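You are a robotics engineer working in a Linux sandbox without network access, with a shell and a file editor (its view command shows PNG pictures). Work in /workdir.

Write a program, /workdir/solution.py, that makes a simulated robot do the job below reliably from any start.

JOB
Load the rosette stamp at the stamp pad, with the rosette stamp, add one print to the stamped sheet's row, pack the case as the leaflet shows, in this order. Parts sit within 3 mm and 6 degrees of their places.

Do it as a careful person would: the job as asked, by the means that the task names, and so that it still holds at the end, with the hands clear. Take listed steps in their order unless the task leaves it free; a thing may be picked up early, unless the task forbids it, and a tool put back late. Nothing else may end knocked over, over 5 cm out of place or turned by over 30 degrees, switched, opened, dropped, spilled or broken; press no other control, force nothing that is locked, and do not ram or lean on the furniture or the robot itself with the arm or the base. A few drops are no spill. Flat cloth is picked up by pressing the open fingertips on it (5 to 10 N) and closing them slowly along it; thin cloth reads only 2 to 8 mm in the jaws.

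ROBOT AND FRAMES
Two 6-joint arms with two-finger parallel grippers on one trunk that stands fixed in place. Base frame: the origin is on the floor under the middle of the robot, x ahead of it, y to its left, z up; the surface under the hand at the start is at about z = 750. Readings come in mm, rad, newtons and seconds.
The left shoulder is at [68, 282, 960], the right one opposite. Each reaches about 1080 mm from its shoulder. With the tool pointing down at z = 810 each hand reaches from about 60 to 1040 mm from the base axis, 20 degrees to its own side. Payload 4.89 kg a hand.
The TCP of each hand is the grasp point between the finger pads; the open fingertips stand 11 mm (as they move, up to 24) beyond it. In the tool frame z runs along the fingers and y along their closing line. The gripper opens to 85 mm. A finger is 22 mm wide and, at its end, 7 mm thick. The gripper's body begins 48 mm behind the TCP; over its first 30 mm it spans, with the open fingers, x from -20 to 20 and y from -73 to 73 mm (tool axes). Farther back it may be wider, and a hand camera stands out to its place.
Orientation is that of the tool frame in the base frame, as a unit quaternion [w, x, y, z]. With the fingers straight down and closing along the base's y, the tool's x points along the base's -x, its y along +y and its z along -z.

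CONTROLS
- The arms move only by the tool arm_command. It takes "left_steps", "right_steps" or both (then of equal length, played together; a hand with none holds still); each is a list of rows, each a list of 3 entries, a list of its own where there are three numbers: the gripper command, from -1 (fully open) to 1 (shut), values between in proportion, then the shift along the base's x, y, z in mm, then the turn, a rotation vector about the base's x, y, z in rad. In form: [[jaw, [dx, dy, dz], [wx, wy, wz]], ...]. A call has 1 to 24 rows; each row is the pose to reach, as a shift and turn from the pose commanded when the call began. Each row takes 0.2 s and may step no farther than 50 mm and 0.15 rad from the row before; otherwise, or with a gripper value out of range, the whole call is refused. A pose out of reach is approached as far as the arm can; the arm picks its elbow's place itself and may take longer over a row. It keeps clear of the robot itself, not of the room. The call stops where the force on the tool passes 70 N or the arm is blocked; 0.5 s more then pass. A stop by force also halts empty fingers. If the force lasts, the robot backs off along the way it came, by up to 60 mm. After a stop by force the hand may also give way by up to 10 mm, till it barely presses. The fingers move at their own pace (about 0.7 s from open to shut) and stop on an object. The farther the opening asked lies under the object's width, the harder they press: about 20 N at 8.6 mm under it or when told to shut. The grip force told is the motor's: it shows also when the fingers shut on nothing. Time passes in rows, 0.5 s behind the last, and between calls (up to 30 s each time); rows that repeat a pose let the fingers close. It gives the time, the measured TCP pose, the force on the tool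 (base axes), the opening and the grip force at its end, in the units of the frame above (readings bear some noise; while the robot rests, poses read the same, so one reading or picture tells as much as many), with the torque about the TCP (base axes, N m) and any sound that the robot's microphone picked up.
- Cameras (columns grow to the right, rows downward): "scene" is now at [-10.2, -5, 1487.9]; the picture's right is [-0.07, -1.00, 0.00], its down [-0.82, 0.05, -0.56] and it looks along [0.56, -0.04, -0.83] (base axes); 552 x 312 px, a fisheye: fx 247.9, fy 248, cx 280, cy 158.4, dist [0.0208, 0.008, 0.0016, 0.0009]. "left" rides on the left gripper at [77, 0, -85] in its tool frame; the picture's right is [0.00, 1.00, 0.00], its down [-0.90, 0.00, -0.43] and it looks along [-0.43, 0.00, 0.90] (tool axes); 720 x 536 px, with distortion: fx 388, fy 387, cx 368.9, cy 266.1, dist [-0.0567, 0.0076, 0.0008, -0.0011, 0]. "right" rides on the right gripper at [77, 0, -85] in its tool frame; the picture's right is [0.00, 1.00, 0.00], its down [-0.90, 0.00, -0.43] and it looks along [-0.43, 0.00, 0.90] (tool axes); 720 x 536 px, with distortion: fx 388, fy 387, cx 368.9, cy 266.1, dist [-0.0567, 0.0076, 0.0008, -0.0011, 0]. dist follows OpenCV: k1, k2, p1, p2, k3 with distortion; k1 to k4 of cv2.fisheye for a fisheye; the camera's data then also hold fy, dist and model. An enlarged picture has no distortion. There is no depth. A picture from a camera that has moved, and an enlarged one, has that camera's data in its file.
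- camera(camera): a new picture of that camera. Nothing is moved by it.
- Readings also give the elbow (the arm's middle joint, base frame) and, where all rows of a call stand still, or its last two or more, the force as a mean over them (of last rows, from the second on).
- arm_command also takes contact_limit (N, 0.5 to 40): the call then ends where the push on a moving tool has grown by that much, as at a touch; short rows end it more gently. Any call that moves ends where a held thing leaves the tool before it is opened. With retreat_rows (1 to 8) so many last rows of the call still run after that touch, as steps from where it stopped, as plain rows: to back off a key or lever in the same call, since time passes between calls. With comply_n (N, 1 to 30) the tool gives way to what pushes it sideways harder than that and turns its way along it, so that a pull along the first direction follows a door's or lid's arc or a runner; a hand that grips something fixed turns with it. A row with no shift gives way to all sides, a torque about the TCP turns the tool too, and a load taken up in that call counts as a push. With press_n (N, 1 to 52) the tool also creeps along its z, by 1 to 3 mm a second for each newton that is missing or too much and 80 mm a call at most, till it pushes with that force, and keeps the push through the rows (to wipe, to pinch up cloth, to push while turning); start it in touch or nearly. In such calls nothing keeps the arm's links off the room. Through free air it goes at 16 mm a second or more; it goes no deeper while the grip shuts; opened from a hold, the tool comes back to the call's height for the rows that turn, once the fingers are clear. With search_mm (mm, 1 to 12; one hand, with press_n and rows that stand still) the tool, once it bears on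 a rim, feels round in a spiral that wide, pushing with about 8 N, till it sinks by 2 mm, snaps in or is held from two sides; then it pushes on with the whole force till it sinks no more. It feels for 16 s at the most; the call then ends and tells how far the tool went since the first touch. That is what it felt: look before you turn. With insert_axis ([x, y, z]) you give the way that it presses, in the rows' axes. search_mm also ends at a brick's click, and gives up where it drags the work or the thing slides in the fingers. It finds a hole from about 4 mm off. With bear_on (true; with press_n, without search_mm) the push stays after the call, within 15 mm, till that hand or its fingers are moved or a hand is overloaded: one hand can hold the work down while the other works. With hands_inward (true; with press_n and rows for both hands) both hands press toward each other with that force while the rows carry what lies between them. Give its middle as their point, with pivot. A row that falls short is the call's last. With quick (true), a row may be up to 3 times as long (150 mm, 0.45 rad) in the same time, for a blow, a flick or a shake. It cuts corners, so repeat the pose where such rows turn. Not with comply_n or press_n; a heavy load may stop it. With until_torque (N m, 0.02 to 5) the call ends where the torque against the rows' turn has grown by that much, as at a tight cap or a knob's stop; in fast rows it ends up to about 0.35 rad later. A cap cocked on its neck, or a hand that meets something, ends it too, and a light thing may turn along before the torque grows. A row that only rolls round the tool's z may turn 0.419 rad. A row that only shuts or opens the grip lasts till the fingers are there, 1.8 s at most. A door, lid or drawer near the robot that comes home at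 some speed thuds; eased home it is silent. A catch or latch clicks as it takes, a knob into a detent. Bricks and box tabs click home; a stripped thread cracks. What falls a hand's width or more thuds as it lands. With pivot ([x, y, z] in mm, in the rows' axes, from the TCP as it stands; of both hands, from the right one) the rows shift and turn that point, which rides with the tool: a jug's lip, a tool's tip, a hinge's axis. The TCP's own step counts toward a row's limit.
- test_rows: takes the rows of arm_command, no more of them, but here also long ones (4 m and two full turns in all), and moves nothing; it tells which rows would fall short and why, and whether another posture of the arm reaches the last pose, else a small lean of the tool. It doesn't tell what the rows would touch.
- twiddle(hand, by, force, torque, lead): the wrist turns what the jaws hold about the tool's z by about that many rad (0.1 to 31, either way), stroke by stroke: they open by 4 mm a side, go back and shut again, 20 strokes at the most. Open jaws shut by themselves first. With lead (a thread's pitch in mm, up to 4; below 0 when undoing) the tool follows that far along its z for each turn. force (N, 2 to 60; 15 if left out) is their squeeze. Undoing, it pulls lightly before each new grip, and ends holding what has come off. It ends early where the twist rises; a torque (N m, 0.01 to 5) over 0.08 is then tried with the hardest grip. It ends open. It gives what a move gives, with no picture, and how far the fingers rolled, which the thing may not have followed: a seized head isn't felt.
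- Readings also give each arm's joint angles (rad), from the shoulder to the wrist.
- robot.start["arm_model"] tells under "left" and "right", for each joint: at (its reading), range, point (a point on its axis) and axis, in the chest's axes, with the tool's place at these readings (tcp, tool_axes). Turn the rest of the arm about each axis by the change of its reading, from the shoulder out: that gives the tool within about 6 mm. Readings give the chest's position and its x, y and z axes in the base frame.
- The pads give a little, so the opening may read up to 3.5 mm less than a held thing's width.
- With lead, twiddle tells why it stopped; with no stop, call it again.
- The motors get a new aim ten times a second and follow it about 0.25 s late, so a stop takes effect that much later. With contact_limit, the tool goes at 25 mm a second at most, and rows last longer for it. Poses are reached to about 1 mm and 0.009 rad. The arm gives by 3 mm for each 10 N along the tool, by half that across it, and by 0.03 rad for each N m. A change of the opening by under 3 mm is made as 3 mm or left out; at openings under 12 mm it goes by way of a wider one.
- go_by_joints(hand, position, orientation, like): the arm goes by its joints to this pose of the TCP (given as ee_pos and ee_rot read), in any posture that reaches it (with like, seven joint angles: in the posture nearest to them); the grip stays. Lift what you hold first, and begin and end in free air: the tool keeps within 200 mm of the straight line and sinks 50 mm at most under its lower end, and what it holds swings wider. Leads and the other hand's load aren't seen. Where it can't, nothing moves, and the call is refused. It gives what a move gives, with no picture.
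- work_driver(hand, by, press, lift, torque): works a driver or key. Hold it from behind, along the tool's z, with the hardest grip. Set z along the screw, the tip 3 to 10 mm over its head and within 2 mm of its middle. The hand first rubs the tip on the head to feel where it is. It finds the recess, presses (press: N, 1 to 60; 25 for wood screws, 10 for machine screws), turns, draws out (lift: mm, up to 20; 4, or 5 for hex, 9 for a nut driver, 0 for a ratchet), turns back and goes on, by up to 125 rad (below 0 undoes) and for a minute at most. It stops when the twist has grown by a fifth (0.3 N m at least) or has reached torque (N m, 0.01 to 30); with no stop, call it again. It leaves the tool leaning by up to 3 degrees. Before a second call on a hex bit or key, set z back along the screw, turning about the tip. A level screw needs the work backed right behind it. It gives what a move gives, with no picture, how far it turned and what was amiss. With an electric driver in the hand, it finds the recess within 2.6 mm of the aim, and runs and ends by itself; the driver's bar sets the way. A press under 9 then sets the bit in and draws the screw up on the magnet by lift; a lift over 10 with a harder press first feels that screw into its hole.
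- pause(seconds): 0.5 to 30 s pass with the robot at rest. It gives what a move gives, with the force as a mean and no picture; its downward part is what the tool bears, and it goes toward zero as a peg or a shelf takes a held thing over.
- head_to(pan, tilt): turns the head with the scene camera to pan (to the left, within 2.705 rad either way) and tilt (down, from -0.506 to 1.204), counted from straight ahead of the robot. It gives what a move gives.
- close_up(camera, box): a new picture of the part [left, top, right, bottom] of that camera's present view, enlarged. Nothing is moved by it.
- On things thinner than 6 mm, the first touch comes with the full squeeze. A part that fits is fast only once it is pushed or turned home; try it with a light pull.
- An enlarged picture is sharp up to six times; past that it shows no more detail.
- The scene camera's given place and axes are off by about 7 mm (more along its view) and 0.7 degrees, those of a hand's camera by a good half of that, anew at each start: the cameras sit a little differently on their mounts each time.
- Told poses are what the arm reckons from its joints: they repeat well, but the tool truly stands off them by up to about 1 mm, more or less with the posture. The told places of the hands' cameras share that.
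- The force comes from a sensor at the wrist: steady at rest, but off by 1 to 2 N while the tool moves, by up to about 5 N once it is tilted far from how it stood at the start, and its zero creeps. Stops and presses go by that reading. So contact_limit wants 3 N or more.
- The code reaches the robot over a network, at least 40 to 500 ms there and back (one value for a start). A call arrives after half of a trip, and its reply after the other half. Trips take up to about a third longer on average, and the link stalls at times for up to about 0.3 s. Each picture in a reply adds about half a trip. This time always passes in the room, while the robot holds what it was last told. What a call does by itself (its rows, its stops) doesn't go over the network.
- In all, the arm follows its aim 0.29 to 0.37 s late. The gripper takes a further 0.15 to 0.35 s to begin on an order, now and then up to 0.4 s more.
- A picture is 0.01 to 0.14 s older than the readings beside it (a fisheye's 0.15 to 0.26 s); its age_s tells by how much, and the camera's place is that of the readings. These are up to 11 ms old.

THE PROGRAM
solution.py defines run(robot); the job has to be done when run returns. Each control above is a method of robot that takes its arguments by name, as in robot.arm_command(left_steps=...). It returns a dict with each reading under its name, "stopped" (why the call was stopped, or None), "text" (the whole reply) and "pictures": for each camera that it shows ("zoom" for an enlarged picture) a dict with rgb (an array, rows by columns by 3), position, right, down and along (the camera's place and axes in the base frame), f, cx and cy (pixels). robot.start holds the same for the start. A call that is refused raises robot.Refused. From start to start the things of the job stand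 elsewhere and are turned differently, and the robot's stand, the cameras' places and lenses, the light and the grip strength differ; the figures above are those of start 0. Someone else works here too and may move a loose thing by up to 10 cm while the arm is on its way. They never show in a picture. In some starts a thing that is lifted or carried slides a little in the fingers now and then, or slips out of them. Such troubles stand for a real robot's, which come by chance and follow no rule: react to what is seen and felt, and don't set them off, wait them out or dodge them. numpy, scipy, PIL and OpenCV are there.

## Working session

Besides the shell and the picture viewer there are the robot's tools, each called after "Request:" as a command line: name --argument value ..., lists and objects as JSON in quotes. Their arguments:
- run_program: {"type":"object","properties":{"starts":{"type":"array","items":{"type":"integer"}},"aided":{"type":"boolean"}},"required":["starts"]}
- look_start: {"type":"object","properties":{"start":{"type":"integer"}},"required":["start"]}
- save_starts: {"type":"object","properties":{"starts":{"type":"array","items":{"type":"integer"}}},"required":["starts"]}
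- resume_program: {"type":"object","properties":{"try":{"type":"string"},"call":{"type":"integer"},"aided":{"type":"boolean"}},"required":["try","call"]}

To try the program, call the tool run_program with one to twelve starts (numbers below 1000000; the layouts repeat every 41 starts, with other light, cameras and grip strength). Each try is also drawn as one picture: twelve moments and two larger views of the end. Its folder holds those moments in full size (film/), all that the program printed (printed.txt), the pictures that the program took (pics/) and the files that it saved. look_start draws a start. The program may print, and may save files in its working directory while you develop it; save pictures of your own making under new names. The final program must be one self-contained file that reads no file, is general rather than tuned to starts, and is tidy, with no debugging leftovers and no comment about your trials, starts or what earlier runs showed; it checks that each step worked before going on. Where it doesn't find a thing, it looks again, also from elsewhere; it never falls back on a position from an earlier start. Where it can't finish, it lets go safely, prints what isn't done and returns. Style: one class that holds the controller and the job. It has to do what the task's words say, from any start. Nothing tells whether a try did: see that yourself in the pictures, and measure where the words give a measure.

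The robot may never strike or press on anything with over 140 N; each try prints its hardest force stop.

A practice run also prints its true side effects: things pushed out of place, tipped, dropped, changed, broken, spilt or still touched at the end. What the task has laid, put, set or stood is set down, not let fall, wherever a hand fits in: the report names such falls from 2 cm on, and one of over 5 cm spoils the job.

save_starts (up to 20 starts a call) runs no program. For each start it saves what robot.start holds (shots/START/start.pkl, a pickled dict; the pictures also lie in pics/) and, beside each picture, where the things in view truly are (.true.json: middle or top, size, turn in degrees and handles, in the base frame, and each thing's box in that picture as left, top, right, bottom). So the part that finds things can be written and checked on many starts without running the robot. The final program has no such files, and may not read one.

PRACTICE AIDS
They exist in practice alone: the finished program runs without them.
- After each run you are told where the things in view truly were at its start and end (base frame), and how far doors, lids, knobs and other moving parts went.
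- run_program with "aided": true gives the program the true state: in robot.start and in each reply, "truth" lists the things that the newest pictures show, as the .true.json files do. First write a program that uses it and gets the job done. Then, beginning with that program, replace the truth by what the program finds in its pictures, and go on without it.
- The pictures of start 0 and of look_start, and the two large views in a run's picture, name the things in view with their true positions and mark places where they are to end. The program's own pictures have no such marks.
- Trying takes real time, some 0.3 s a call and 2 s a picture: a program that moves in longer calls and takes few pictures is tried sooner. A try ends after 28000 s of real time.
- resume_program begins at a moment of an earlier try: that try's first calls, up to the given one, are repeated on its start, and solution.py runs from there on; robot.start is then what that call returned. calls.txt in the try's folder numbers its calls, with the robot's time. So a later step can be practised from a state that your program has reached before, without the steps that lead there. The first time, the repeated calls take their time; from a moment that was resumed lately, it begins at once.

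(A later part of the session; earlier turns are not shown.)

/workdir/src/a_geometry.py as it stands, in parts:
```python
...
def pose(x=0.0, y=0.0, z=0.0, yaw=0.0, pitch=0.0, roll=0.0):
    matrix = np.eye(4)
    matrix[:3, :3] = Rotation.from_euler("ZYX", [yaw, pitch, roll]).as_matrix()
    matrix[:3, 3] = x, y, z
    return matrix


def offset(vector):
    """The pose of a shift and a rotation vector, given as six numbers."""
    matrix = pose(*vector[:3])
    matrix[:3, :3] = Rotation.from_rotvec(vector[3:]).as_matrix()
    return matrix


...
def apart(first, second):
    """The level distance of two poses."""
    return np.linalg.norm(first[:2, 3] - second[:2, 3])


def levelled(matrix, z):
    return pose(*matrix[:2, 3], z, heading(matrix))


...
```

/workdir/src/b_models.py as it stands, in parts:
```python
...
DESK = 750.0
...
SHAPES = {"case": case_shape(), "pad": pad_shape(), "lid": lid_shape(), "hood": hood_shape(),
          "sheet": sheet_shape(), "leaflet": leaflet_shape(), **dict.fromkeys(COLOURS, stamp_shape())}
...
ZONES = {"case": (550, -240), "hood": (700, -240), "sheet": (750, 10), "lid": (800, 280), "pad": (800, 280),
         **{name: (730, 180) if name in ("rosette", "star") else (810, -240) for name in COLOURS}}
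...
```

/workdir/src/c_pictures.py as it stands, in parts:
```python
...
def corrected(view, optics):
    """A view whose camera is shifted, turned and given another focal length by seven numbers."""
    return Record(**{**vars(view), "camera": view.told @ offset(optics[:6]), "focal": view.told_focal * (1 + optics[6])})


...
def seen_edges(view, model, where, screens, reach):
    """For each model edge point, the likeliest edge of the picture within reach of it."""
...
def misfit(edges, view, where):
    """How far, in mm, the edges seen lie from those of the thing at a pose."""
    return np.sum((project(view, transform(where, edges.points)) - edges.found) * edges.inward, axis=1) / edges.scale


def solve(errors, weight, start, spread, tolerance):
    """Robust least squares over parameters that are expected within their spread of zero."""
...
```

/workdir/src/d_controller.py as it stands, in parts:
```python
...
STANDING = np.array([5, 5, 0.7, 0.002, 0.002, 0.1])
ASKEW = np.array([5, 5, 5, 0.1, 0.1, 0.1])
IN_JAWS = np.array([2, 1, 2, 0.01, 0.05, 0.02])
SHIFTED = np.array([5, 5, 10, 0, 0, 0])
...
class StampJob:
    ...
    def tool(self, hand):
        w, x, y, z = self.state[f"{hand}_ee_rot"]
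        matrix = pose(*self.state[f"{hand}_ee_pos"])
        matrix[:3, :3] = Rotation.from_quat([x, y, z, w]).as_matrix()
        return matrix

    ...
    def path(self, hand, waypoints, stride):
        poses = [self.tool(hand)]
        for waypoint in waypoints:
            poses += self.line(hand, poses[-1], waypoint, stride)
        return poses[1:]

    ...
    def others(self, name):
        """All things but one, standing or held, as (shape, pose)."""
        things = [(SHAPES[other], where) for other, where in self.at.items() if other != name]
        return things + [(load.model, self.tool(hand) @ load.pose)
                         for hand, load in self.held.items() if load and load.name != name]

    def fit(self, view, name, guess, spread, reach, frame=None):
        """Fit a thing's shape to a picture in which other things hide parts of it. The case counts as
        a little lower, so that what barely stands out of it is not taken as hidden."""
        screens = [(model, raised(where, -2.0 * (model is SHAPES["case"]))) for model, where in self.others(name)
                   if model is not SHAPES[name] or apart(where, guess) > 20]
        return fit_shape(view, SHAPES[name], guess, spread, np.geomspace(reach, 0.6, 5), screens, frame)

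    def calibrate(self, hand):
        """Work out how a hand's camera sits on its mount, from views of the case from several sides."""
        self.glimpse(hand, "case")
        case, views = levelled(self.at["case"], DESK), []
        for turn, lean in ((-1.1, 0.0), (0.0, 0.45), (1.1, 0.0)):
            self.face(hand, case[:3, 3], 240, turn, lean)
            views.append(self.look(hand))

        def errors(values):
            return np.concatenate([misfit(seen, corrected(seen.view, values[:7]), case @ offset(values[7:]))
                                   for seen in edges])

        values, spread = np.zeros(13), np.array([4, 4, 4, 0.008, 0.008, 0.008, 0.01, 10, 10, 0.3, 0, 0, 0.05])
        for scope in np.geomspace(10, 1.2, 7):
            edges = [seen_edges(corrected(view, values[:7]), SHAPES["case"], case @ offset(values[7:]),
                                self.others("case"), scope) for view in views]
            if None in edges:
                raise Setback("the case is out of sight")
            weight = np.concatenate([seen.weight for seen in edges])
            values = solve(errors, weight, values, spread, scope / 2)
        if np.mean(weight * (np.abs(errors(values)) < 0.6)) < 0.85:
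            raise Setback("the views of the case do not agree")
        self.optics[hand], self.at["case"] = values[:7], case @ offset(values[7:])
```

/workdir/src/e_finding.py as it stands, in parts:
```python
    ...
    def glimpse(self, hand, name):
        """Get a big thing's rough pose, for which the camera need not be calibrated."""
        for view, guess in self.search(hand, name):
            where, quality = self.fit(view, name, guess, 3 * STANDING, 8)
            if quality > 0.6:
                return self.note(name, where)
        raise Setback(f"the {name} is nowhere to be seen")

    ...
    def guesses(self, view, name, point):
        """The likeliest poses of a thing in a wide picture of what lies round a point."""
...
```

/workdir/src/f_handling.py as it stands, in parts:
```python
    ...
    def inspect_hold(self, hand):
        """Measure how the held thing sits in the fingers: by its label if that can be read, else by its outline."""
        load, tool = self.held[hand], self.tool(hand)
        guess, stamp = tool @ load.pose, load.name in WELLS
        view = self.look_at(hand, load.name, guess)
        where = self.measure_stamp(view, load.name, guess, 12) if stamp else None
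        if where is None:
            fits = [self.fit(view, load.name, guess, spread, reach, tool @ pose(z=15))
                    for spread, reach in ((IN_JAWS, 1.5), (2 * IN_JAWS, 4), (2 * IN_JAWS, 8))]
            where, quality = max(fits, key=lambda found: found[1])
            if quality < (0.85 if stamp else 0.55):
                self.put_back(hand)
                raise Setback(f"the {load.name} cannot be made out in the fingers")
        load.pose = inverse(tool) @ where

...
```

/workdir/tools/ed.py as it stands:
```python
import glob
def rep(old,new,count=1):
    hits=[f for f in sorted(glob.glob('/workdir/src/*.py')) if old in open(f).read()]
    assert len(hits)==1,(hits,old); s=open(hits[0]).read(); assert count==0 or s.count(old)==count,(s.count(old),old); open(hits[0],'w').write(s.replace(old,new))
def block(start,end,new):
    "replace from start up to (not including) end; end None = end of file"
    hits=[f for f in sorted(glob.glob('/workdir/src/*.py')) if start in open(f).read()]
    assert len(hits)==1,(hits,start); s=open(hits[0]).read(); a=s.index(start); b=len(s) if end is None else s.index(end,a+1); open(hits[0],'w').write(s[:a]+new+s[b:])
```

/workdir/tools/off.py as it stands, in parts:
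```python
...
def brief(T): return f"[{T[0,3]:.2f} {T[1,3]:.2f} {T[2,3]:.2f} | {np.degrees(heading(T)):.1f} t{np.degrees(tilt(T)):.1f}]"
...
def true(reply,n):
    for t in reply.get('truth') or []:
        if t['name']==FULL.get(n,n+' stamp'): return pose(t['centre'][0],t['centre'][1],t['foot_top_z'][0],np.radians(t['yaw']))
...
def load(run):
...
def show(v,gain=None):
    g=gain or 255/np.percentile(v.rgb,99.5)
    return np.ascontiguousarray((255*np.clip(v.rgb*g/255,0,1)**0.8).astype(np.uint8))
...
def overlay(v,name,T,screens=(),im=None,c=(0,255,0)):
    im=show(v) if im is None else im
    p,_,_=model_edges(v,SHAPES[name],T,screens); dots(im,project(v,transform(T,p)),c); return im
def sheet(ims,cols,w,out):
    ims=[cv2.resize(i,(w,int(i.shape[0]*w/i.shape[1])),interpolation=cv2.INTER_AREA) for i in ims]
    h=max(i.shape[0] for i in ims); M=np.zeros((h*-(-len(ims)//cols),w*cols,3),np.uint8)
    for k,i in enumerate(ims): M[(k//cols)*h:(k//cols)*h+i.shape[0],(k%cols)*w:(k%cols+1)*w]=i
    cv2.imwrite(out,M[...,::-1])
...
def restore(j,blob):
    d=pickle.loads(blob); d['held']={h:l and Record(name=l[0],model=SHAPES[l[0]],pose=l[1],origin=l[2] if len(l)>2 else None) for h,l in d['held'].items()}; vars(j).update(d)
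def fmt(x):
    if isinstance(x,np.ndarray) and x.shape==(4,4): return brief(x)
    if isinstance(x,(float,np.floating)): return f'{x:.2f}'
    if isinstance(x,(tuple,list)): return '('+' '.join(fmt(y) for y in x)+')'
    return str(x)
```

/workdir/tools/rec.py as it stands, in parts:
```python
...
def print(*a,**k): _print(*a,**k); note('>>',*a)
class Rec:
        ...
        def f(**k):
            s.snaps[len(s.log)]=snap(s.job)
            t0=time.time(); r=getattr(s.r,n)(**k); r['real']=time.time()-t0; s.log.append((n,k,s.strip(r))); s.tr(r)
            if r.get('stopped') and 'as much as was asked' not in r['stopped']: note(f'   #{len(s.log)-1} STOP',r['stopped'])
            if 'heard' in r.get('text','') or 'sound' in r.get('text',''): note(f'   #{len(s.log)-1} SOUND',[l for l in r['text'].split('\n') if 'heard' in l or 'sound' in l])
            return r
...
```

```bash
cd /workdir; for s in 37 2 4 5 6; do echo "=== $s"; grep -v '^>>' runs/021_start$s/trace.txt | grep -B5 -A4 SETBACK | cut -c1-170; done
```

```text
=== 37
#56 t127 spot [441.9 252.2 750.0 | 0.0 t0.0]
#58 t131 exam pad True [758.0 378.8 750.3 | -71.8 t0.0] 0.97 true [758.0, 378.0] 750.0 -72.0 t0
#58 t131 grip pad ('left', [180.0, -0.0, 0.0], [0.0, -0.0, 23.0])
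#60 t136  still pad True [757.9 378.2 751.2 | -71.8 t0.0] 0.87 true [758.0, 378.0] 750.0 -72.0 t0
   #63 STOP stopped in row 8 (left hand): the held thing left the tool; the commanded pose is now the measured one
#63 SETBACK the pad slipped out of the fingers
#66 t152 spot [445.9 252.2 750.0 | 0.0 t0.0]
#68 t156 exam pad True [757.1 378.8 750.5 | -72.9 t0.0] 0.88 true [757.0, 378.0] 750.0 -73.0 t0
#68 t156 grip pad ('left', [180.0, -0.0, 0.0], [0.0, -0.0, 23.0])
#70 t162  still pad True [757.0 378.0 751.5 | -72.9 t0.0] 0.95 true [757.0, 378.0] 750.0 -73.0 t0
--
#289 t654 exam hood True [627.2 -147.5 750.3 | -90.5 t0.0] 0.99 true [627.0, -148.0] 750.0 -90.0 t0
#289 t654 grip hood ('right', [90.0, -0.0, 0.0], [-0.0, -0.0, 62.0])
#291 t658  still hood True [626.6 -147.5 750.0 | -90.4 t0.0] 0.82 true [627.0, -148.0] 750.0 -90.0 t0
#296 t669  still case True [446.5 -151.0 750.1 | 127.2 t0.0] 0.84 true [447.0, -151.0] 750.0 128.0 t0
#299 t678  feel True [207.73 -64.09  22.9 ] [0.  0.  0.2]
#301 SETBACK the hood cannot be made out in the fingers
#303 t684 exam hood True [624.8 -146.4 750.1 | -81.8 t0.1] 0.97 true [625.0, -147.0] 750.0 -81.0 t0
#303 t684 grip hood ('right', [90.0, -0.0, 0.0], [-0.0, -0.0, 62.0])
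#305 t687  still hood True [624.6 -146.7 750.5 | -81.8 t0.0] 0.87 true [625.0, -147.0] 750.0 -81.0 t0
#310 t698  still case True [446.4 -150.9 750.0 | 127.2 t0.0] 0.82 true [447.0, -151.0] 750.0 128.0 t0
=== 2
#104 t201 grip rosette ('left', [-135.0, 0.0, 0.0], [0.0, 0.0, 35.0])
#106 t204  still rosette True [855.6 123.2 750.6 | 119.7 t0.0] 1.00 true [855.0, 124.0] 750.0 -60.0 t0
#111 t213  still sheet True [722.4 108.7 750.4 | -90.3 t0.0] 1.00 
#112 t213 prints ([-39.17 133.  ] [-64.67 133.5 ] [-15.17 133.  ])
   #113 STOP stopped in row 7 (left hand): the held thing left the tool; the commanded pose is now the measured one
#113 SETBACK the rosette slipped out of the fingers
#115 t218 exam pad True [495.3 252.1 750.3 | -17.0 t0.0] 0.87 true [495.0, 252.0] 750.0 -17.0 t0
#115 t218 grip pad ('left', [0.0, -0.0, 0.0], [-0.0, 0.0, 23.0])
#117 t222  still pad True [494.9 251.6 750.5 | -16.9 t0.0] 0.99 true [495.0, 252.0] 750.0 -17.0 t0
#122 t234  still case True [516.2 -160.6 750.2 | -86.0 t0.0] 0.96 true [516.0, -160.0] 750.0 -86.0 t0
--
#196 t381  hold heart [ 0.5  -0.24 -0.18] [-0.44  0.22  0.  ] 0.97 13.6 true [541.0, -230.0] 791.0 -86.0 t0
#198 t387  feel False [0.19 0.57 1.15] [0.3 0.6 1.7]
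#202 t394 exam heart True [542.5 -230.0 756.9 | -99.7 t0.0] 1.00 true [542.0, -230.0] 756.0 -100.0 t0
#202 t394  still case True [516.9 -160.3 750.2 | -85.7 t0.0] 1.00 true [516.0, -160.0] 750.0 -86.0 t0
#202 t394 PLACED heart False [-0.16  0.35  1.07] -14.00 0.01
#202 SETBACK the heart does not sit right
#204 t397 exam heart True [542.2 -230.1 757.1 | -99.7 t0.0] 1.00 true [542.0, -230.0] 756.0 -100.0 t0
#204 t397 grip heart ('right', [165.0, 0.0, 0.0], [0.0, -0.0, 35.0])
#206 t402  still heart True [542.4 -229.9 756.5 | -99.7 t0.0] 1.00 true [542.0, -230.0] 756.0 -100.0 t0
#211 t412  still case True [516.7 -160.3 750.8 | -85.7 t0.0] 1.00 true [516.0, -160.0] 750.0 -86.0 t0
--
#250 t488  still case True [517.0 -160.4 750.2 | -85.6 t0.0] 1.00 true [516.0, -160.0] 750.0 -86.0 t0
#250 t488 PLACED moon True [ 0.37 -0.27  1.21] 1.07 0.01
#252 t492 exam flower True [784.6 -60.4 755.2 | 11.0 t0.0] 0.99 true [784.0, -60.0] 754.0 -61.0 t0
#252 t492 grip flower ('right', [15.0, 0.0, 0.0], [-0.0, -0.0, 35.0])
#254 t495  still flower True [784.3 -60.1 755.1 | 11.0 t0.0] 1.00 true [784.0, -60.0] 754.0 -61.0 t0
#258 SETBACK the fingers did not close on the flower
#260 t505 exam flower False guess [784.3 -60.1 755.1 | 11.0 t0.0] 1.00 true [814.0, -69.0] 754.0 -65.0 t0
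#264 t510 exam flower False guess [562.3 149.9 750.0 | 0.0 t0.0] 1.00 true [814.0, -69.0] 754.0 -65.0 t0
#266 t514 exam flower True [814.1 -69.7 755.3 | 7.0 t0.0] 1.00 true [814.0, -69.0] 754.0 -65.0 t0
#266 t514 grip flower ('right', [15.0, 0.0, 0.0], [-0.0, -0.0, 35.0])
--
#308 t585 exam hood True [663.2 -157.2 750.6 | -86.0 t0.0] 0.86 true [663.0, -157.0] 750.0 -86.0 t0
#308 t585 grip hood ('right', [90.0, -0.0, 0.0], [-0.0, -0.0, 62.0])
#310 t588  still hood True [662.9 -157.0 750.7 | -86.0 t0.0] 0.80 true [663.0, -157.0] 750.0 -86.0 t0
#315 t597  still case True [517.1 -159.7 750.0 | -85.7 t0.0] 0.96 true [516.0, -160.0] 750.0 -86.0 t0
#318 t606  feel True [161.9   76.72  23.16] [0.4 0.7 1.7]
#320 SETBACK the hood cannot be made out in the fingers
#322 t611 exam hood True [663.5 -156.3 750.7 | -89.4 t0.0] 0.85 true [663.0, -156.0] 750.0 -90.0 t0
#322 t611 grip hood ('right', [90.0, -0.0, 0.0], [-0.0, -0.0, 62.0])
#324 t614  still hood True [663.3 -155.8 750.3 | -89.4 t0.0] 0.83 true [663.0, -156.0] 750.0 -90.0 t0
#329 t623  still case True [517.0 -159.7 750.2 | -85.7 t0.0] 0.99 true [516.0, -160.0] 750.0 -86.0 t0
=== 4
#9 SETBACK the case is nowhere to be seen
#17 SETBACK the case is nowhere to be seen
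#25 SETBACK the case is nowhere to be seen
#33 SETBACK the case is nowhere to be seen
#43 t116 calib right [-0.9  -4.11  9.48] [-2.8   0.84  0.41  9.21] [548.3 -129.2 749.9 | -91.5 t0.0]
#47 t126 exam hood True [692.7 -127.2 749.8 | 90.4 t0.0] 0.85 true [693.0, -127.0] 750.0 -90.0 t0
#56 t150 calib left [-0.48  3.11 -2.56] [-1.24 -0.66  2.72  1.56] [548.2 -129.4 750.3 | -91.9 t0.0]
#60 t160 exam sheet True [722.7 109.3 750.8 | 89.6 t0.0] 1.00 
=== 5
#111 t242  still sheet True [721.9 59.7 750.8 | -90.4 t0.0] 1.00 
#112 t242 prints ([-39.17 133.17] [-64.67 133.67] [-15.17 133.17])
#115 t252 exam pad True [451.2 -13.3 750.7 | -21.9 t0.0] 1.00 true [452.0, -13.0] 750.0 -22.0 t0
#115 t252 grip pad ('right', [0.0, -0.0, 0.0], [-0.0, 0.0, 23.0])
#117 t258  still pad False [451.2 -13.3 750.7 | -21.9 t0.0] 0.07 true [389.0, -15.0] 750.0 -22.0 t0
#117 SETBACK the pad has been moved
#119 t263 exam pad False guess [451.2 -13.3 750.7 | -21.9 t0.0] 0.07 true [389.0, -15.0] 750.0 -22.0 t0
#123 t272 exam pad False guess [562.2 -148.3 750.0 | -95.0 t0.0] 0.52 true [389.0, -15.0] 750.0 -22.0 t0
#126 t280 exam pad True [388.3 -15.2 750.9 | -22.2 t0.0] 0.95 true [389.0, -15.0] 750.0 -22.0 t0
#126 t280 grip pad ('right', [0.0, -0.0, 0.0], [-0.0, 0.0, 23.0])
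--
#135 t300  hold pad [ 0.16 -0.83  0.09] [-0.16 -0.18  0.3 ] 0.83 60.4 true [563.0, -153.0] 790.0 -91.0 t0
#137 t307  feel True [ 0.34 -0.2   0.98] [-0.6 -0.5  0.3]
#141 t316 exam pad True [564.4 -152.3 756.6 | -89.7 t0.0] 0.96 true [565.0, -152.0] 756.0 -90.0 t0
#141 t316  still case True [562.7 -219.3 750.4 | -90.4 t0.0] 0.94 true [563.0, -219.0] 750.0 -91.0 t0
#141 t316 PLACED pad False [0.99 1.2  0.56] 0.71 0.02
#141 SETBACK the pad does not sit right
#143 t318 exam pad True [564.8 -152.4 756.4 | -89.7 t0.0] 0.90 true [565.0, -152.0] 756.0 -90.0 t0
#143 t318 grip pad ('right', [180.0, -0.0, 0.0], [0.0, -0.0, 23.0])
#145 t324  still pad True [564.7 -153.0 757.1 | -89.8 t0.0] 0.83 true [565.0, -152.0] 756.0 -90.0 t0
#150 t334  still case True [562.8 -219.8 750.3 | -90.5 t0.0] 1.00 true [563.0, -219.0] 750.0 -91.0 t0
=== 6
#111 t254  still sheet True [723.1 108.7 750.5 | -90.2 t0.0] 1.00 
#112 t254 prints ([-39.17 133.5 ] [-64.67 133.5 ] [-15.17 133.5 ])
#116 t268 exam pad True [496.3 248.1 750.3 | -13.9 t0.0] 0.94 true [496.0, 248.0] 750.0 -14.0 t0
#116 t268 grip pad ('right', [0.0, -0.0, 0.0], [-0.0, 0.0, 23.0])
#118 t274  still pad True [495.8 248.2 750.8 | -14.0 t0.0] 1.00 true [496.0, 248.0] 750.0 -14.0 t0
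#122 SETBACK the fingers did not close on the pad
#124 t289 exam pad False guess [495.8 248.2 750.8 | -14.0 t0.0] 0.08 true [448.0, 320.0] 750.0 -14.0 t0
#128 t297 exam pad True [448.4 320.0 750.4 | -13.9 t0.0] 1.00 true [448.0, 320.0] 750.0 -14.0 t0
#128 t297 grip pad ('right', [0.0, -0.0, 0.0], [-0.0, 0.0, 23.0])
#130 t302  still pad True [447.8 320.2 751.0 | -14.0 t0.0] 1.00 true [448.0, 320.0] 750.0 -14.0 t0
```

```bash
cd /workdir; grep -h calib runs/021_start*/trace.txt | cut -c1-130; head -12 runs/021_start4/calls.txt | cut -c1-150; cat > /tmp/t.py <<'E'
import sys,re; sys.path.insert(0,'/workdir/tools')
from off import *
j,log,V,X=load('021_start4'); ims=[]
for k in sorted(V):
    if k>36: break
    v=V[k](); T=true(v.reply,'case')
    pt=None
    # point looked at
    c=v.camera; 
    pts=list(np.array([(0, 0), (0, 200), (-200, 0), (0, -200)]) + ZONES['case']); p=np.r_[pts[len(ims)%4],DESK]
    gs=j.guesses(v,'case',p)
    print(k,T is not None and brief(T),[(brief(g),fmt(j.fit(v,'case',g,3*STANDING,8))) for g in gs])
    im=show(v)
    if T is not None: overlay(v,'case',T,(),im)
    ims.append(im)
sheet(ims[:2],2,700,'/tmp/m.png')
E
python3 /tmp/t.py
```

```text
#9 t18 calib right [6.32 1.35 4.98] [-0.19  7.27  5.    5.53] [516.9 -159.9 750.2 | -85.7 t0.0]
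#22 t50 calib left [1.62 0.5  4.86] [-3.99  3.27  3.31  0.81] [516.4 -160.6 750.2 | -86.0 t0.0]
#9 t18 calib right [-1.09  1.69 -0.71] [-3.79 -0.8  -2.42  2.02] [598.8 -190.7 750.0 | -105.3 t0.0]
#22 t51 calib left [-0.4   1.12  1.7 ] [6.27 3.84 8.21 4.08] [598.1 -190.3 749.9 | -105.2 t0.0]
#9 t20 calib right [ 1.94 -2.07  7.88] [ 8.69 -2.86  3.55  8.07] [446.7 -150.8 750.0 | 127.1 t0.0]
#22 t55 calib left [-1.44 -2.82 -1.53] [-2.96 -6.74 -2.94  3.98] [446.9 -151.2 750.2 | 127.8 t0.0]
#43 t116 calib right [-0.9  -4.11  9.48] [-2.8   0.84  0.41  9.21] [548.3 -129.2 749.9 | -91.5 t0.0]
#56 t150 calib left [-0.48  3.11 -2.56] [-1.24 -0.66  2.72  1.56] [548.2 -129.4 750.3 | -91.9 t0.0]
#9 t20 calib right [-2.83 -1.13  1.54] [1.19 2.19 6.21 3.98] [562.8 -219.4 750.3 | -90.4 t0.0]
#22 t55 calib left [ 0.37  0.58 -2.93] [-0.09 -0.05  4.2   3.11] [562.7 -219.5 750.3 | -90.7 t0.0]
#9 t21 calib right [2.25 3.47 1.68] [-6.53  2.87  4.28  3.7 ] [498.3 -143.5 750.1 | -83.3 t0.0]
#22 t57 calib left [-1.18 -3.   -0.07] [9.06 4.52 5.85 2.49] [498.5 -143.9 750.4 | -83.0 t0.0]
#9 t20 calib right [ 1.25 -0.92  3.81] [-4.14  1.58  4.67  4.54] [514.2 -355.6 750.3 | -114.3 t0.0]
#22 t51 calib left [ 3.42  2.19 -5.94] [-9.58  0.63  2.53  0.64] [514.0 -355.3 749.9 | -114.2 t0.0]
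#9 t21 calib right [ 1.17 -0.32 -2.29] [2.3  3.51 0.05 2.9 ] [645.9 -260.2 749.8 | -95.8 t0.0]
#22 t57 calib left [-0.66  2.25 -0.08] [-3.57 -0.76  4.54 -2.22] [646.1 -260.3 749.9 | -95.7 t0.0]
1 3.0 s arm_command
2 5.1 s arm_command
3 5.3 s camera
4 10.9 s arm_command
5 11.2 s camera
6 16.8 s arm_command
7 17.1 s camera
8 22.1 s arm_command
9 22.4 s camera
10 27.0 s arm_command
11 27.2 s camera
12 32.6 s arm_command
3 [548.00 -129.00 750.00 | -92.0 t0.0] [('[547.00 -123.00 750.00 | -90.0 t0.0]', '([546.78 -123.24 753.92 | -91.6 t0.4] 0.54)'), ('[511.00 -111.00 750.00 | -125.0 t0.0]', '([510.80 -111.12 749.57 | -124.6 t0.0] 0.18)')]
5 [548.00 -129.00 750.00 | -92.0 t0.0] [('[550.00 -130.00 750.00 | -90.0 t0.0]', '([547.77 -130.80 754.69 | -91.2 t0.2] 0.58)'), ('[532.00 5.00 750.00 | 105.0 t0.0]', '([530.63 3.94 750.02 | 104.3 t0.0] 0.19)')]
7 [548.00 -129.00 750.00 | -92.0 t0.0] [('[551.00 -126.00 750.00 | -90.0 t0.0]', '([552.12 -125.80 754.28 | -91.8 t0.3] 0.78)'), ('[479.00 -60.00 750.00 | 175.0 t0.0]', '([476.43 -58.95 750.21 | 176.4 t0.0] 0.27)')]
9 [548.00 -129.00 750.00 | -92.0 t0.0] [('[352.00 -287.00 750.00 | -75.0 t0.0]', '([352.01 -286.46 750.14 | -76.0 t0.0] 0.15)'), ('[385.00 -272.00 750.00 | -50.0 t0.0]', '([385.28 -271.60 750.04 | -51.5 t0.0] 0.17)')]
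11 [548.00 -129.00 750.00 | -92.0 t0.0] [('[547.00 -126.00 750.00 | -90.0 t0.0]', '([546.94 -123.86 750.30 | -91.5 t0.0] 0.50)'), ('[511.00 -111.00 750.00 | -125.0 t0.0]', '([510.85 -110.72 750.33 | -124.3 t0.0] 0.18)')]
13 [548.00 -129.00 750.00 | -92.0 t0.0] [('[550.00 -130.00 750.00 | -90.0 t0.0]', '([547.71 -131.13 754.30 | -91.3 t0.1] 0.57)'), ('[532.00 5.00 750.00 | 105.0 t0.0]', '([532.71 3.85 749.61 | 103.1 t0.0] 0.23)')]
15 [548.00 -129.00 750.00 | -92.0 t0.0] [('[551.00 -126.00 750.00 | -90.0 t0.0]', '([552.49 -125.75 754.08 | -91.7 t0.2] 0.78)'), ('[479.00 -63.00 750.00 | 175.0 t0.0]', '([477.27 -59.91 749.57 | 176.9 t0.1] 0.24)')]
17 [548.00 -129.00 750.00 | -92.0 t0.0] [('[352.00 -290.00 750.00 | -75.0 t0.0]', '([352.55 -289.36 750.29 | -76.7 t0.0] 0.15)'), ('[385.00 -275.00 750.00 | -50.0 t0.0]', '([385.27 -274.78 750.36 | -49.4 t0.0] 0.16)')]
19 [548.00 -129.00 750.00 | -92.0 t0.0] [('[547.00 -123.00 750.00 | -90.0 t0.0]', '([546.69 -123.44 753.97 | -91.6 t0.4] 0.53)'), ('[511.00 -111.00 750.00 | -125.0 t0.0]', '([511.95 -110.67 749.51 | -125.1 t0.0] 0.18)')]
21 [548.00 -129.00 750.00 | -92.0 t0.0] [('[550.00 -130.00 750.00 | -90.0 t0.0]', '([547.33 -130.64 753.05 | -91.4 t0.0] 0.52)'), ('[532.00 5.00 750.00 | 105.0 t0.0]', '([530.80 4.01 750.19 | 104.5 t0.0] 0.20)')]
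23 [548.00 -129.00 750.00 | -92.0 t0.0] [('[551.00 -126.00 750.00 | -90.0 t0.0]', '([552.59 -126.07 754.08 | -91.8 t0.2] 0.78)'), ('[479.00 -60.00 750.00 | 175.0 t0.0]', '([476.32 -58.77 750.43 | 176.3 t0.0] 0.24)')]
25 [548.00 -129.00 750.00 | -92.0 t0.0] [('[355.00 -290.00 750.00 | -75.0 t0.0]', '([355.26 -289.36 749.98 | -74.7 t0.0] 0.14)'), ('[385.00 -269.00 750.00 | -50.0 t0.0]', '([385.09 -269.42 750.12 | -51.1 t0.0] 0.18)')]
27 [548.00 -129.00 750.00 | -92.0 t0.0] [('[550.00 -123.00 750.00 | -90.0 t0.0]', '([546.86 -123.34 753.99 | -91.6 t0.4] 0.53)'), ('[514.00 -114.00 750.00 | -120.0 t0.0]', '([513.76 -114.94 749.91 | -120.0 t0.0] 0.19)')]
29 [548.00 -129.00 750.00 | -92.0 t0.0] [('[550.00 -130.00 750.00 | -90.0 t0.0]', '([547.28 -130.79 753.44 | -91.4 t0.0] 0.51)'), ('[529.00 5.00 750.00 | 105.0 t0.0]', '([528.38 5.89 749.83 | 104.1 t0.0] 0.20)')]
31 [548.00 -129.00 750.00 | -92.0 t0.0] [('[551.00 -126.00 750.00 | -90.0 t0.0]', '([552.39 -125.78 754.27 | -91.6 t0.3] 0.79)'), ('[479.00 -60.00 750.00 | 175.0 t0.0]', '([477.23 -60.36 749.78 | 175.1 t0.1] 0.21)')]
33 [548.00 -129.00 750.00 | -92.0 t0.0] [('[364.00 -284.00 750.00 | -65.0 t0.0]', '([364.59 -282.98 750.00 | -64.7 t0.0] 0.15)'), ('[406.00 -470.00 750.00 | 110.0 t0.0]', '([406.36 -471.03 750.01 | 109.5 t0.0] 0.14)')]
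35 [548.00 -129.00 750.00 | -92.0 t0.0] [('[550.00 -123.00 750.00 | -90.0 t0.0]', '([547.01 -123.28 753.77 | -91.6 t0.4] 0.54)'), ('[511.00 -111.00 750.00 | -125.0 t0.0]', '([511.51 -111.91 749.45 | -125.0 t0.0] 0.20)')]
```

View /tmp/m.png

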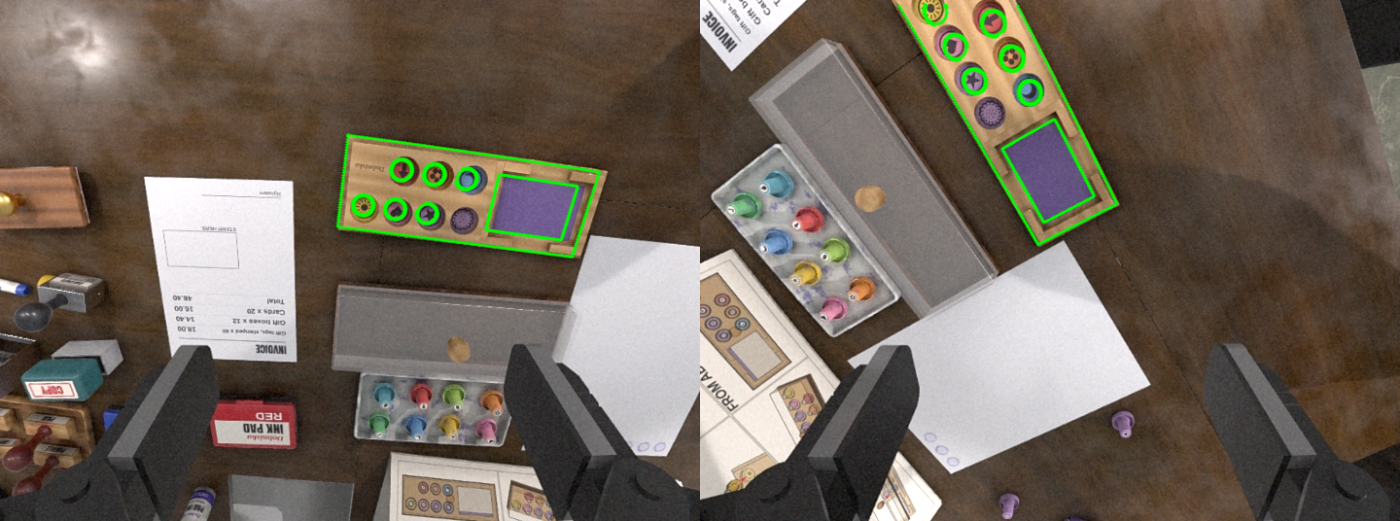

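```bash
cd /workdir; cat > /tmp/t.py <<'E'
import sys,re; sys.path.insert(0,'/workdir/tools')
from off import *
def cal(j,views,case,spread,last):
    values=np.zeros(13)
    def errors(values):
        return np.concatenate([misfit(seen, corrected(seen.view, values[:7]), case @ offset(values[7:])) for seen in edges])
    for scope in np.geomspace(10, 1.2, 7):
        edges = [seen_edges(corrected(view, values[:7]), SHAPES["case"], case @ offset(values[7:]), j.others("case"), scope) for view in views]
        weight = np.concatenate([seen.weight for seen in edges])
        values = solve(errors, weight*last, values, spread, scope / 2)
    return values,np.mean(weight * (np.abs(errors(values)) < 0.6)),np.median(np.abs(errors(values)))
for run in sorted(glob.glob('/workdir/runs/021*')):
    run=os.path.basename(run); j,log,V,X=load(run)
    for l in open(f'/workdir/runs/{run}/trace.txt'):
        if ' calib ' in l:
            k=int(l.split()[0][1:]); ks=[x for x in sorted(V) if x<=k][-3:]; views=[V[x]() for x in ks]; case=levelled(j.at['case'],DESK); out=''
            for sp,w in (([4,4,4,.008,.008,.008,.01,10,10,.3,0,0,.05],1),([6,6,12,.012,.012,.012,.005,10,10,.3,0,0,.05],1),([6,6,12,.012,.012,.012,.02,10,10,.3,0,0,.05],10)):
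                v,q,m=cal(j,views,case,np.array(sp),w); out+=f' | {v[:3]} f{v[6]*1000:.1f} z{v[9]:.2f} q{q:.2f} m{m:.3f}'
            print(run[4:],l.split()[3][0],out)
E
python3 /tmp/t.py
```

```text
start2 r  | [6.32 1.35 4.98] f5.5 z0.22 q1.00 m0.080 | [6.45 1.48 6.  ] f1.0 z0.21 q0.99 m0.080 | [6.57 1.59 5.08] f4.5 z0.40 q0.99 m0.078
start2 l  | [1.62 0.5  4.86] f0.8 z0.22 q0.95 m0.104 | [1.72 0.44 5.14] f-0.5 z0.21 q0.95 m0.104 | [2.18 0.47 5.46] f-3.0 z0.52 q0.96 m0.098
start21 r  | [-1.09  1.69 -0.71] f2.0 z0.01 q0.99 m0.106 | [-1.21  1.65 -0.52] f1.1 z0.01 q0.99 m0.105 | [-1.65  1.43 -1.28] f4.5 z0.03 q0.99 m0.101
start21 l  | [-0.4   1.12  1.7 ] f4.1 z-0.11 q1.00 m0.078 | [-0.38  1.24  2.32] f1.4 z-0.11 q1.00 m0.082 | [-0.07  0.97  1.73] f4.6 z-0.28 q1.00 m0.080
start37 r  | [ 1.94 -2.07  7.88] f8.1 z0.02 q1.00 m0.086 | [ 2.09 -1.92  9.19] f1.9 z0.03 q1.00 m0.083 | [ 2.66 -2.09  8.26] f6.3 z0.05 q1.00 m0.080
start37 l  | [-1.44 -2.82 -1.53] f4.0 z0.23 q1.00 m0.111 | [-1.36 -2.88 -1.17] f2.3 z0.25 q1.00 m0.111 | [-1.16 -2.68 -1.63] f3.3 z0.51 q1.00 m0.105
start4 r  | [-0.9  -4.11  9.48] f9.2 z-0.08 q0.99 m0.101 | [-0.88 -4.03 11.06] f1.9 z-0.10 q0.99 m0.097 | [-1.13 -4.39  9.89] f7.9 z-0.22 q0.99 m0.092
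start4 l  | [-0.48  3.11 -2.56] f1.6 z0.29 q0.95 m0.118 | [-0.35  3.1  -2.51] f1.3 z0.30 q0.95 m0.120 | [-0.08  3.23 -3.04] f2.3 z0.68 q0.95 m0.108
start5 r  | [-2.83 -1.13  1.54] f4.0 z0.27 q1.00 m0.075 | [-2.84 -1.06  2.17] f1.2 z0.26 q1.00 m0.074 | [-2.85 -0.93  0.79] f6.4 z0.52 q1.00 m0.069
start5 l  | [ 0.37  0.58 -2.93] f3.1 z0.29 q0.94 m0.111 | [ 0.57  0.52 -2.73] f2.1 z0.30 q0.94 m0.111 | [ 0.84  0.64 -3.44] f4.2 z0.64 q0.94 m0.105
start6 r  | [2.25 3.47 1.68] f3.7 z0.13 q1.00 m0.082 | [2.35 3.5  2.25] f1.2 z0.12 q1.00 m0.083 | [2.41 3.49 1.18] f5.6 z0.24 q1.00 m0.078
start6 l  | [-1.18 -3.   -0.07] f2.5 z0.41 q0.92 m0.116 | [-1.22 -2.87  0.21] f1.4 z0.42 q0.92 m0.116 | [-0.95 -2.37  0.09] f-0.3 z1.05 q0.94 m0.109
start7 r  | [ 1.25 -0.92  3.81] f4.5 z0.28 q0.99 m0.096 | [ 1.38 -0.86  4.63] f0.9 z0.26 q0.99 m0.094 | [ 1.54 -0.73  3.57] f4.7 z0.53 q0.99 m0.094
start7 l  | [ 3.42  2.19 -5.94] f0.6 z-0.10 q1.00 m0.090 | [ 3.8   1.97 -6.23] f1.8 z-0.09 q1.00 m0.087 | [ 4.78  1.33 -7.34] f7.2 z-0.27 q1.00 m0.084
start9 r  | [ 1.17 -0.32 -2.29] f2.9 z-0.18 q1.00 m0.092 | [ 1.05 -0.27 -2.03] f1.7 z-0.17 q1.00 m0.094 | [ 0.72 -0.64 -3.56] f9.2 z-0.34 q1.00 m0.092
start9 l  | [-0.66  2.25 -0.08] f-2.2 z-0.09 q0.98 m0.115 | [-0.39  2.1  -0.38] f-1.0 z-0.09 q0.98 m0.115 | [0.41 1.77 0.04] f-2.5 z-0.23 q0.98 m0.113
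```

```bash
cd /workdir; cat > /tmp/t.py <<'E'
import sys,re; sys.path.insert(0,'/workdir/tools')
from off import *
ims=[]
for run,k in (('021_start37',297),('021_start2',316),('021_start2',330),('021_start37',311)):
    j,log,V,X=load(run); v=V[k](); l=j.held[v.hand]; guess=v.tool@l.pose; print(run,brief(guess),brief(true(v.reply,'hood')),[t['tilt'] for t in v.reply['truth'] if 'hood' in t['name']])
    best=None
    for tw in (0,.08,-.08,.16,-.16,.24,-.24):
        fits=[j.fit(v,'hood',guess@pose(yaw=tw),s,r,v.tool@pose(z=15)) for s,r in ((IN_JAWS,1.5),(2*IN_JAWS,4),(2*IN_JAWS,8))]
        print('  ',tw,fmt(fits)); best=max(fits+([best] if best else []),key=lambda f:f[1])
    im=overlay(v,'hood',guess,j.others('hood'),c=(255,0,0)); overlay(v,'hood',best[0],j.others('hood'),im); ims.append(im)
sheet(ims[:2],2,640,'/tmp/m.png')
E
python3 /tmp/t.py; grep -h "hold hood" runs/02*/trace.txt | cut -c1-150
```

```text
021_start37 [447.38 -150.87 792.35 | -52.7 t0.2] [447.00 -151.00 790.00 | -47.0 t0.0] [0]
   0 (([446.85 -150.66 792.24 | -52.3 t1.2] 0.25) ([446.54 -150.69 793.16 | -51.4 t2.4] 0.36) ([446.33 -150.95 793.07 | -51.1 t2.3] 0.37))
   0.08 (([446.69 -151.52 791.47 | -47.6 t0.5] 0.86) ([446.63 -151.45 791.48 | -47.6 t0.5] 0.87) ([446.63 -151.45 791.49 | -47.6 t0.5] 0.87))
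   -0.08 (([447.68 -150.33 791.57 | -56.9 t0.1] 0.14) ([445.86 -150.82 793.04 | -55.9 t1.8] 0.16) ([443.56 -151.63 793.27 | -57.8 t2.4] 0.16))
   0.16 (([447.86 -150.72 791.81 | -43.5 t0.9] 0.22) ([447.95 -149.63 792.49 | -44.9 t2.3] 0.33) ([449.36 -149.44 791.49 | -45.3 t2.2] 0.40))
   -0.16 (([447.38 -150.75 792.56 | -61.8 t0.1] 0.11) ([446.87 -150.67 793.33 | -62.0 t0.4] 0.14) ([446.69 -150.88 792.79 | -62.0 t0.9] 0.12))
   0.24 (([447.27 -150.77 792.94 | -39.1 t0.4] 0.14) ([447.36 -151.04 792.96 | -40.3 t0.2] 0.15) ([446.23 -151.46 793.62 | -41.4 t0.4] 0.19))
   -0.24 (([447.37 -150.86 791.92 | -66.5 t0.2] 0.11) ([446.57 -150.72 793.34 | -66.5 t1.3] 0.14) ([447.09 -150.66 792.62 | -66.5 t0.4] 0.12))
021_start2 [516.72 -159.28 791.72 | -85.9 t0.3] [516.00 -159.00 789.00 | -90.0 t0.0] [1]
   0 (([515.91 -159.42 791.63 | -85.9 t1.1] 0.18) ([516.51 -159.52 791.90 | -86.7 t3.9] 0.24) ([516.42 -159.51 791.56 | -88.0 t2.4] 0.36))
   0.08 (([516.03 -159.56 791.79 | -81.1 t0.7] 0.12) ([515.35 -159.53 791.09 | -80.6 t2.2] 0.15) ([514.06 -160.28 792.43 | -81.1 t2.7] 0.13))
   -0.08 (([516.27 -159.22 791.38 | -90.3 t1.1] 0.33) ([516.48 -159.16 790.88 | -89.3 t0.7] 0.67) ([515.99 -159.17 791.76 | -89.5 t1.7] 0.71))
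   0.16 (([516.34 -159.40 791.32 | -76.9 t0.7] 0.11) ([516.40 -159.45 790.77 | -77.0 t1.1] 0.12) ([516.36 -159.53 790.99 | -77.0 t1.0] 0.11))
   -0.16 (([516.82 -159.48 791.16 | -94.7 t0.2] 0.20) ([516.45 -159.43 791.10 | -94.1 t0.8] 0.20) ([516.47 -159.46 791.04 | -94.0 t0.7] 0.20))
   0.24 (([516.94 -159.08 791.78 | -72.2 t0.5] 0.00) ([516.22 -158.89 791.99 | -72.6 t1.1] 0.00) ([514.77 -159.96 792.27 | -73.4 t1.7] 0.00))
   -0.24 (([516.56 -159.27 791.46 | -99.6 t0.3] 0.00) ([516.69 -159.75 790.86 | -98.8 t0.4] 0.10) ([515.70 -160.09 791.36 | -98.5 t1.2] 0.10))
021_start2 [517.37 -159.69 791.98 | -85.6 t0.3] [517.00 -159.00 791.00 | -86.0 t0.0] [0]
   0 (([517.45 -159.33 792.56 | -85.6 t0.4] 0.68) ([517.36 -159.75 792.66 | -85.5 t0.8] 0.71) ([517.37 -159.60 792.63 | -85.6 t0.7] 0.70))
   0.08 (([517.12 -159.73 792.75 | -81.6 t0.5] 0.18) ([516.63 -160.52 793.22 | -81.1 t0.3] 0.19) ([516.35 -160.25 793.12 | -81.0 t0.6] 0.19))
   -0.08 (([517.20 -159.60 792.95 | -89.9 t0.3] 0.21) ([517.44 -159.07 792.46 | -89.8 t0.9] 0.22) ([517.44 -159.39 792.65 | -89.8 t0.8] 0.21))
   0.16 (([517.65 -159.63 791.85 | -76.4 t0.6] 0.12) ([517.50 -159.21 791.66 | -76.6 t1.3] 0.12) ([517.76 -159.95 792.17 | -76.8 t0.2] 0.11))
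   -0.16 (([517.55 -159.63 792.32 | -94.6 t0.4] 0.00) ([517.20 -159.06 792.71 | -94.0 t0.8] 0.13) ([516.97 -159.57 792.99 | -93.3 t0.6] 0.13))
   0.24 (([517.71 -159.67 791.95 | -71.7 t0.4] 0.00) ([517.55 -158.89 791.96 | -72.1 t1.0] 0.00) ([517.06 -159.72 792.18 | -72.4 t1.1] 0.00))
   -0.24 (([517.45 -159.69 791.94 | -99.3 t0.2] 0.00) ([516.89 -159.97 792.37 | -98.8 t0.8] 0.00) ([516.83 -159.74 792.00 | -98.7 t0.5] 0.00))
021_start37 [446.30 -150.65 792.17 | -53.0 t0.4] [447.00 -151.00 791.00 | -52.0 t0.0] [0]
   0 (([446.05 -150.68 792.94 | -52.9 t0.9] 0.87) ([445.93 -150.70 793.08 | -52.9 t1.1] 0.88) ([445.93 -150.71 793.07 | -52.9 t1.1] 0.88))
   0.08 (([447.02 -151.09 792.38 | -48.7 t0.5] 0.25) ([447.43 -150.97 791.87 | -49.5 t1.1] 0.31) ([446.83 -151.37 792.65 | -49.4 t0.9] 0.32))
   -0.08 (([446.50 -149.99 792.14 | -56.8 t1.0] 0.29) ([445.54 -150.16 793.55 | -56.6 t2.7] 0.34) ([445.80 -149.96 793.18 | -56.7 t2.0] 0.32))
   0.16 (([446.16 -151.01 792.40 | -44.0 t0.5] 0.00) ([447.00 -150.77 792.73 | -44.6 t0.8] 0.14) ([447.58 -150.57 792.85 | -45.2 t0.6] 0.15))
   -0.16 (([446.54 -150.60 792.17 | -62.0 t0.2] 0.00) ([445.77 -149.65 792.92 | -62.0 t0.6] 0.16) ([445.68 -150.32 793.41 | -61.7 t1.1] 0.15))
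   0.24 (([446.06 -150.85 792.14 | -39.0 t0.8] 0.11) ([446.29 -150.72 792.63 | -39.2 t1.6] 0.11) ([447.28 -150.69 792.42 | -40.1 t1.4] 0.12))
   -0.24 (([446.71 -150.50 791.96 | -66.8 t0.2] 0.11) ([446.01 -150.47 792.52 | -66.8 t1.9] 0.15) ([446.04 -150.18 793.17 | -66.7 t1.2] 0.15))
#298 t598  hold hood [0.03 0.07 0.07] [-0.04  0.34 -0.04] 0.67 22.1 true [552.0, -277.0] 792.0 -94.0 t0
#301 t568  hold hood [ 0.35 -0.48 -0.08] [-0.4  -0.14 -0.01] 0.73 21.8 true [638.0, -201.0] 792.0 -98.0 t0
#306 t593  hold hood [-0.53  0.06  0.1 ] [-0.08 -0.08  0.05] 0.68 21.9 true [631.0, -240.0] 792.0 -90.0 t0
#294 t592  hold hood [-0.37  0.04  0.09] [ 0.15 -0.03 -0.  ] 0.89 21.8 true [445.0, -333.0] 791.0 -131.0 t0
#306 t612  hold hood [-0.16 -0.27  0.1 ] [ 0.12 -0.13 -0.01] 0.72 22.0 true [547.0, -118.0] 791.0 -102.0 t0
#297 t579  hold hood [-0.04 -0.16  0.6 ] [-0.55  0.52 -0.07] 0.73 21.9 true [640.0, -300.0] 791.0 -102.0 t0
#330 t623  hold hood [ 0.01 -0.06 -0.67] [-0.36  0.33 -0.08] 0.71 22.0 true [517.0, -159.0] 791.0 -86.0 t0
#300 t591  hold hood [-0.17 -1.08 -0.3 ] [-0.14 -0.09 -0.05] 0.81 22.1 true [600.0, -190.0] 791.0 -105.0 t0
#311 t698  hold hood [ 0.33  0.19 -0.91] [ 0.02  0.82 -0.1 ] 0.88 22.1 true [447.0, -151.0] 791.0 -52.0 t0
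#338 t734  hold hood [-0.05  0.33 -0.47] [-0.02  0.    0.01] 0.75 22.1 true [549.0, -128.0] 792.0 -92.0 t0
#302 t661  hold hood [0.34 0.3  0.05] [ 0.22 -0.05  0.01] 0.81 22.0 true [563.0, -219.0] 791.0 -91.0 t0
#293 t670  hold hood [ 0.46  0.32 -0.07] [0.19 0.11 0.16] 0.82 22.0 true [499.0, -144.0] 791.0 -83.0 t0
#307 t609  hold hood [0.4  0.43 0.02] [-0.12 -0.03  0.06] 0.80 22.1 true [514.0, -355.0] 792.0 -114.0 t0
#282 t640  hold hood [ 0.21 -0.82  0.25] [-0.22  0.12 -0.08] 0.83 22.0 true [647.0, -261.0] 792.0 -95.0 t0
```

View /tmp/m.png

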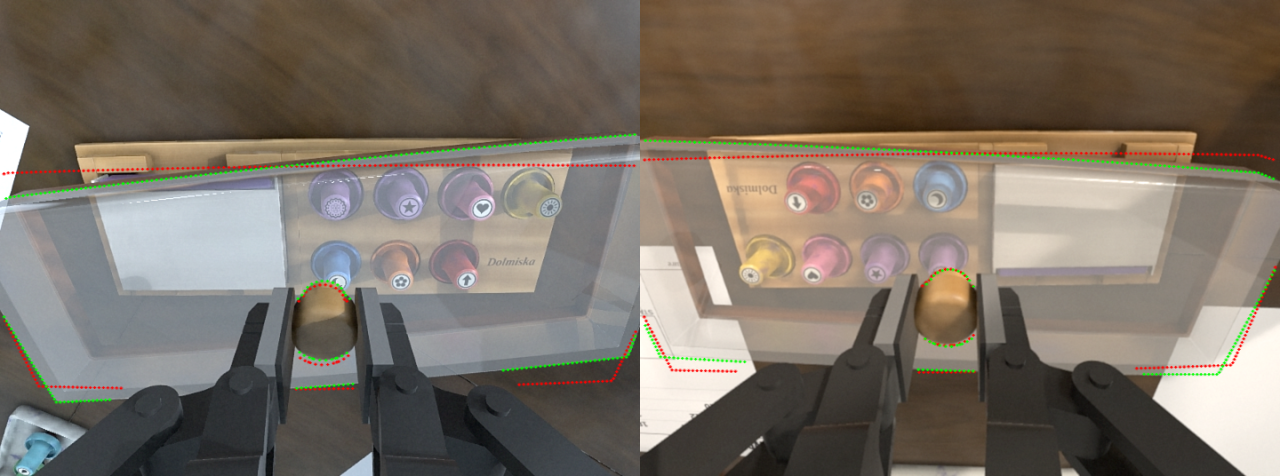

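```bash
cd /workdir/tools; cat > /tmp/e.py <<'E'
from ed import *
rep('''            fits = [self.fit(view, load.name, guess, spread, reach, tool @ pose(z=15))
                    for spread''','''            twists = (0, -0.08, 0.08, -0.16, 0.16) if load.name == "hood" else (0,)
            fits = [self.fit(view, load.name, guess @ pose(yaw=twist), spread, reach, tool @ pose(z=15))
                    for twist in twists for spread''')
rep("where, quality = self.fit(view, name, guess, 3 * STANDING, 8)","where, quality = self.fit(view, name, guess, ROUGHLY, 8)")
rep("IN_JAWS = np","ROUGHLY = np.array([15, 15, 15, 0.01, 0.01, 0.3])\nIN_JAWS = np")
rep("np.array([4, 4, 4, 0.008, 0.008, 0.008, 0.01, 10, 10, 0.3, 0, 0, 0.05])","np.array([5, 5, 7, 0.01, 0.01, 0.01, 0.01, 10, 10, 0.3, 0, 0, 0.05])")
rep('''        if np.mean(weight * (np.abs(errors(values)) < 0.6)) < 0.85:
''','''        borne_out = weight * (np.abs(errors(values)) < 0.6)
        if min(map(np.mean, np.split(borne_out, np.cumsum([len(seen.weight) for seen in edges[:-1]])))) < 0.7:
''')
E
PYTHONPATH=. python3 /tmp/e.py; cd ..; cat > /tmp/t.py <<'E'
import sys,re; sys.path.insert(0,'/workdir/tools')
from off import *
for run in sorted(glob.glob('/workdir/runs/021*')):
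    run=os.path.basename(run); j,log,V,X=load(run); out=run
    for l in open(f'/workdir/runs/{run}/trace.txt'):
        if ' calib ' in l:
            k=int(l.split()[0][1:]); ks=[x for x in sorted(V) if x<=k][-4:]; h=l.split()[3]
            v0=V[ks[0]](); T=true(v0.reply,'case'); p=np.r_[j.at['case'][:2,3] if 'case' in j.at else ZONES['case'],DESK]
            g=j.guesses(v0,'case',p)[0]; r=j.fit(v0,'case',g,ROUGHLY,8); out+=f' | {h} glimpse {r[1]:.2f} {apart(r[0],T):.1f}'
            views=[V[x]() for x in ks[1:]]; restore(j,X[k+1])
            for v in views:
                v=corrected(v,j.optics[h]); e=seen_edges(v,SHAPES['case'],j.at['case'],j.others('case'),1.2); out+=f' {np.mean(e.weight*(np.abs(misfit(e,v,j.at["case"]))<0.6)):.2f}'
    print(out)
E
python3 /tmp/t.py
```

```text
021_start2 | right glimpse 0.89 10.3 0.99 1.00 1.00 | left glimpse 0.82 5.3 0.92 0.99 0.96
021_start21 | right glimpse 0.88 2.7 0.98 1.00 1.00 | left glimpse 0.88 2.1 1.00 1.00 1.00
021_start37 | right glimpse 0.98 3.0 1.00 1.00 1.00 | left glimpse 0.98 4.1 1.00 1.00 0.99
021_start4 | right glimpse 0.99 1.0 0.99 0.98 0.99 | left glimpse 0.82 2.5 0.92 0.98 0.95
021_start5 | right glimpse 0.88 1.8 0.99 1.00 1.00 | left glimpse 0.81 1.8 0.98 0.95 0.90
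021_start6 | right glimpse 0.98 7.3 1.00 1.00 1.00 | left glimpse 0.80 6.9 0.96 0.90 0.91
021_start7 | right glimpse 0.94 2.5 0.98 1.00 1.00 | left glimpse 0.94 4.5 1.00 1.00 0.99
021_start9 | right glimpse 0.95 3.9 0.99 1.00 1.00 | left glimpse 0.93 2.5 0.97 0.99 0.99
```

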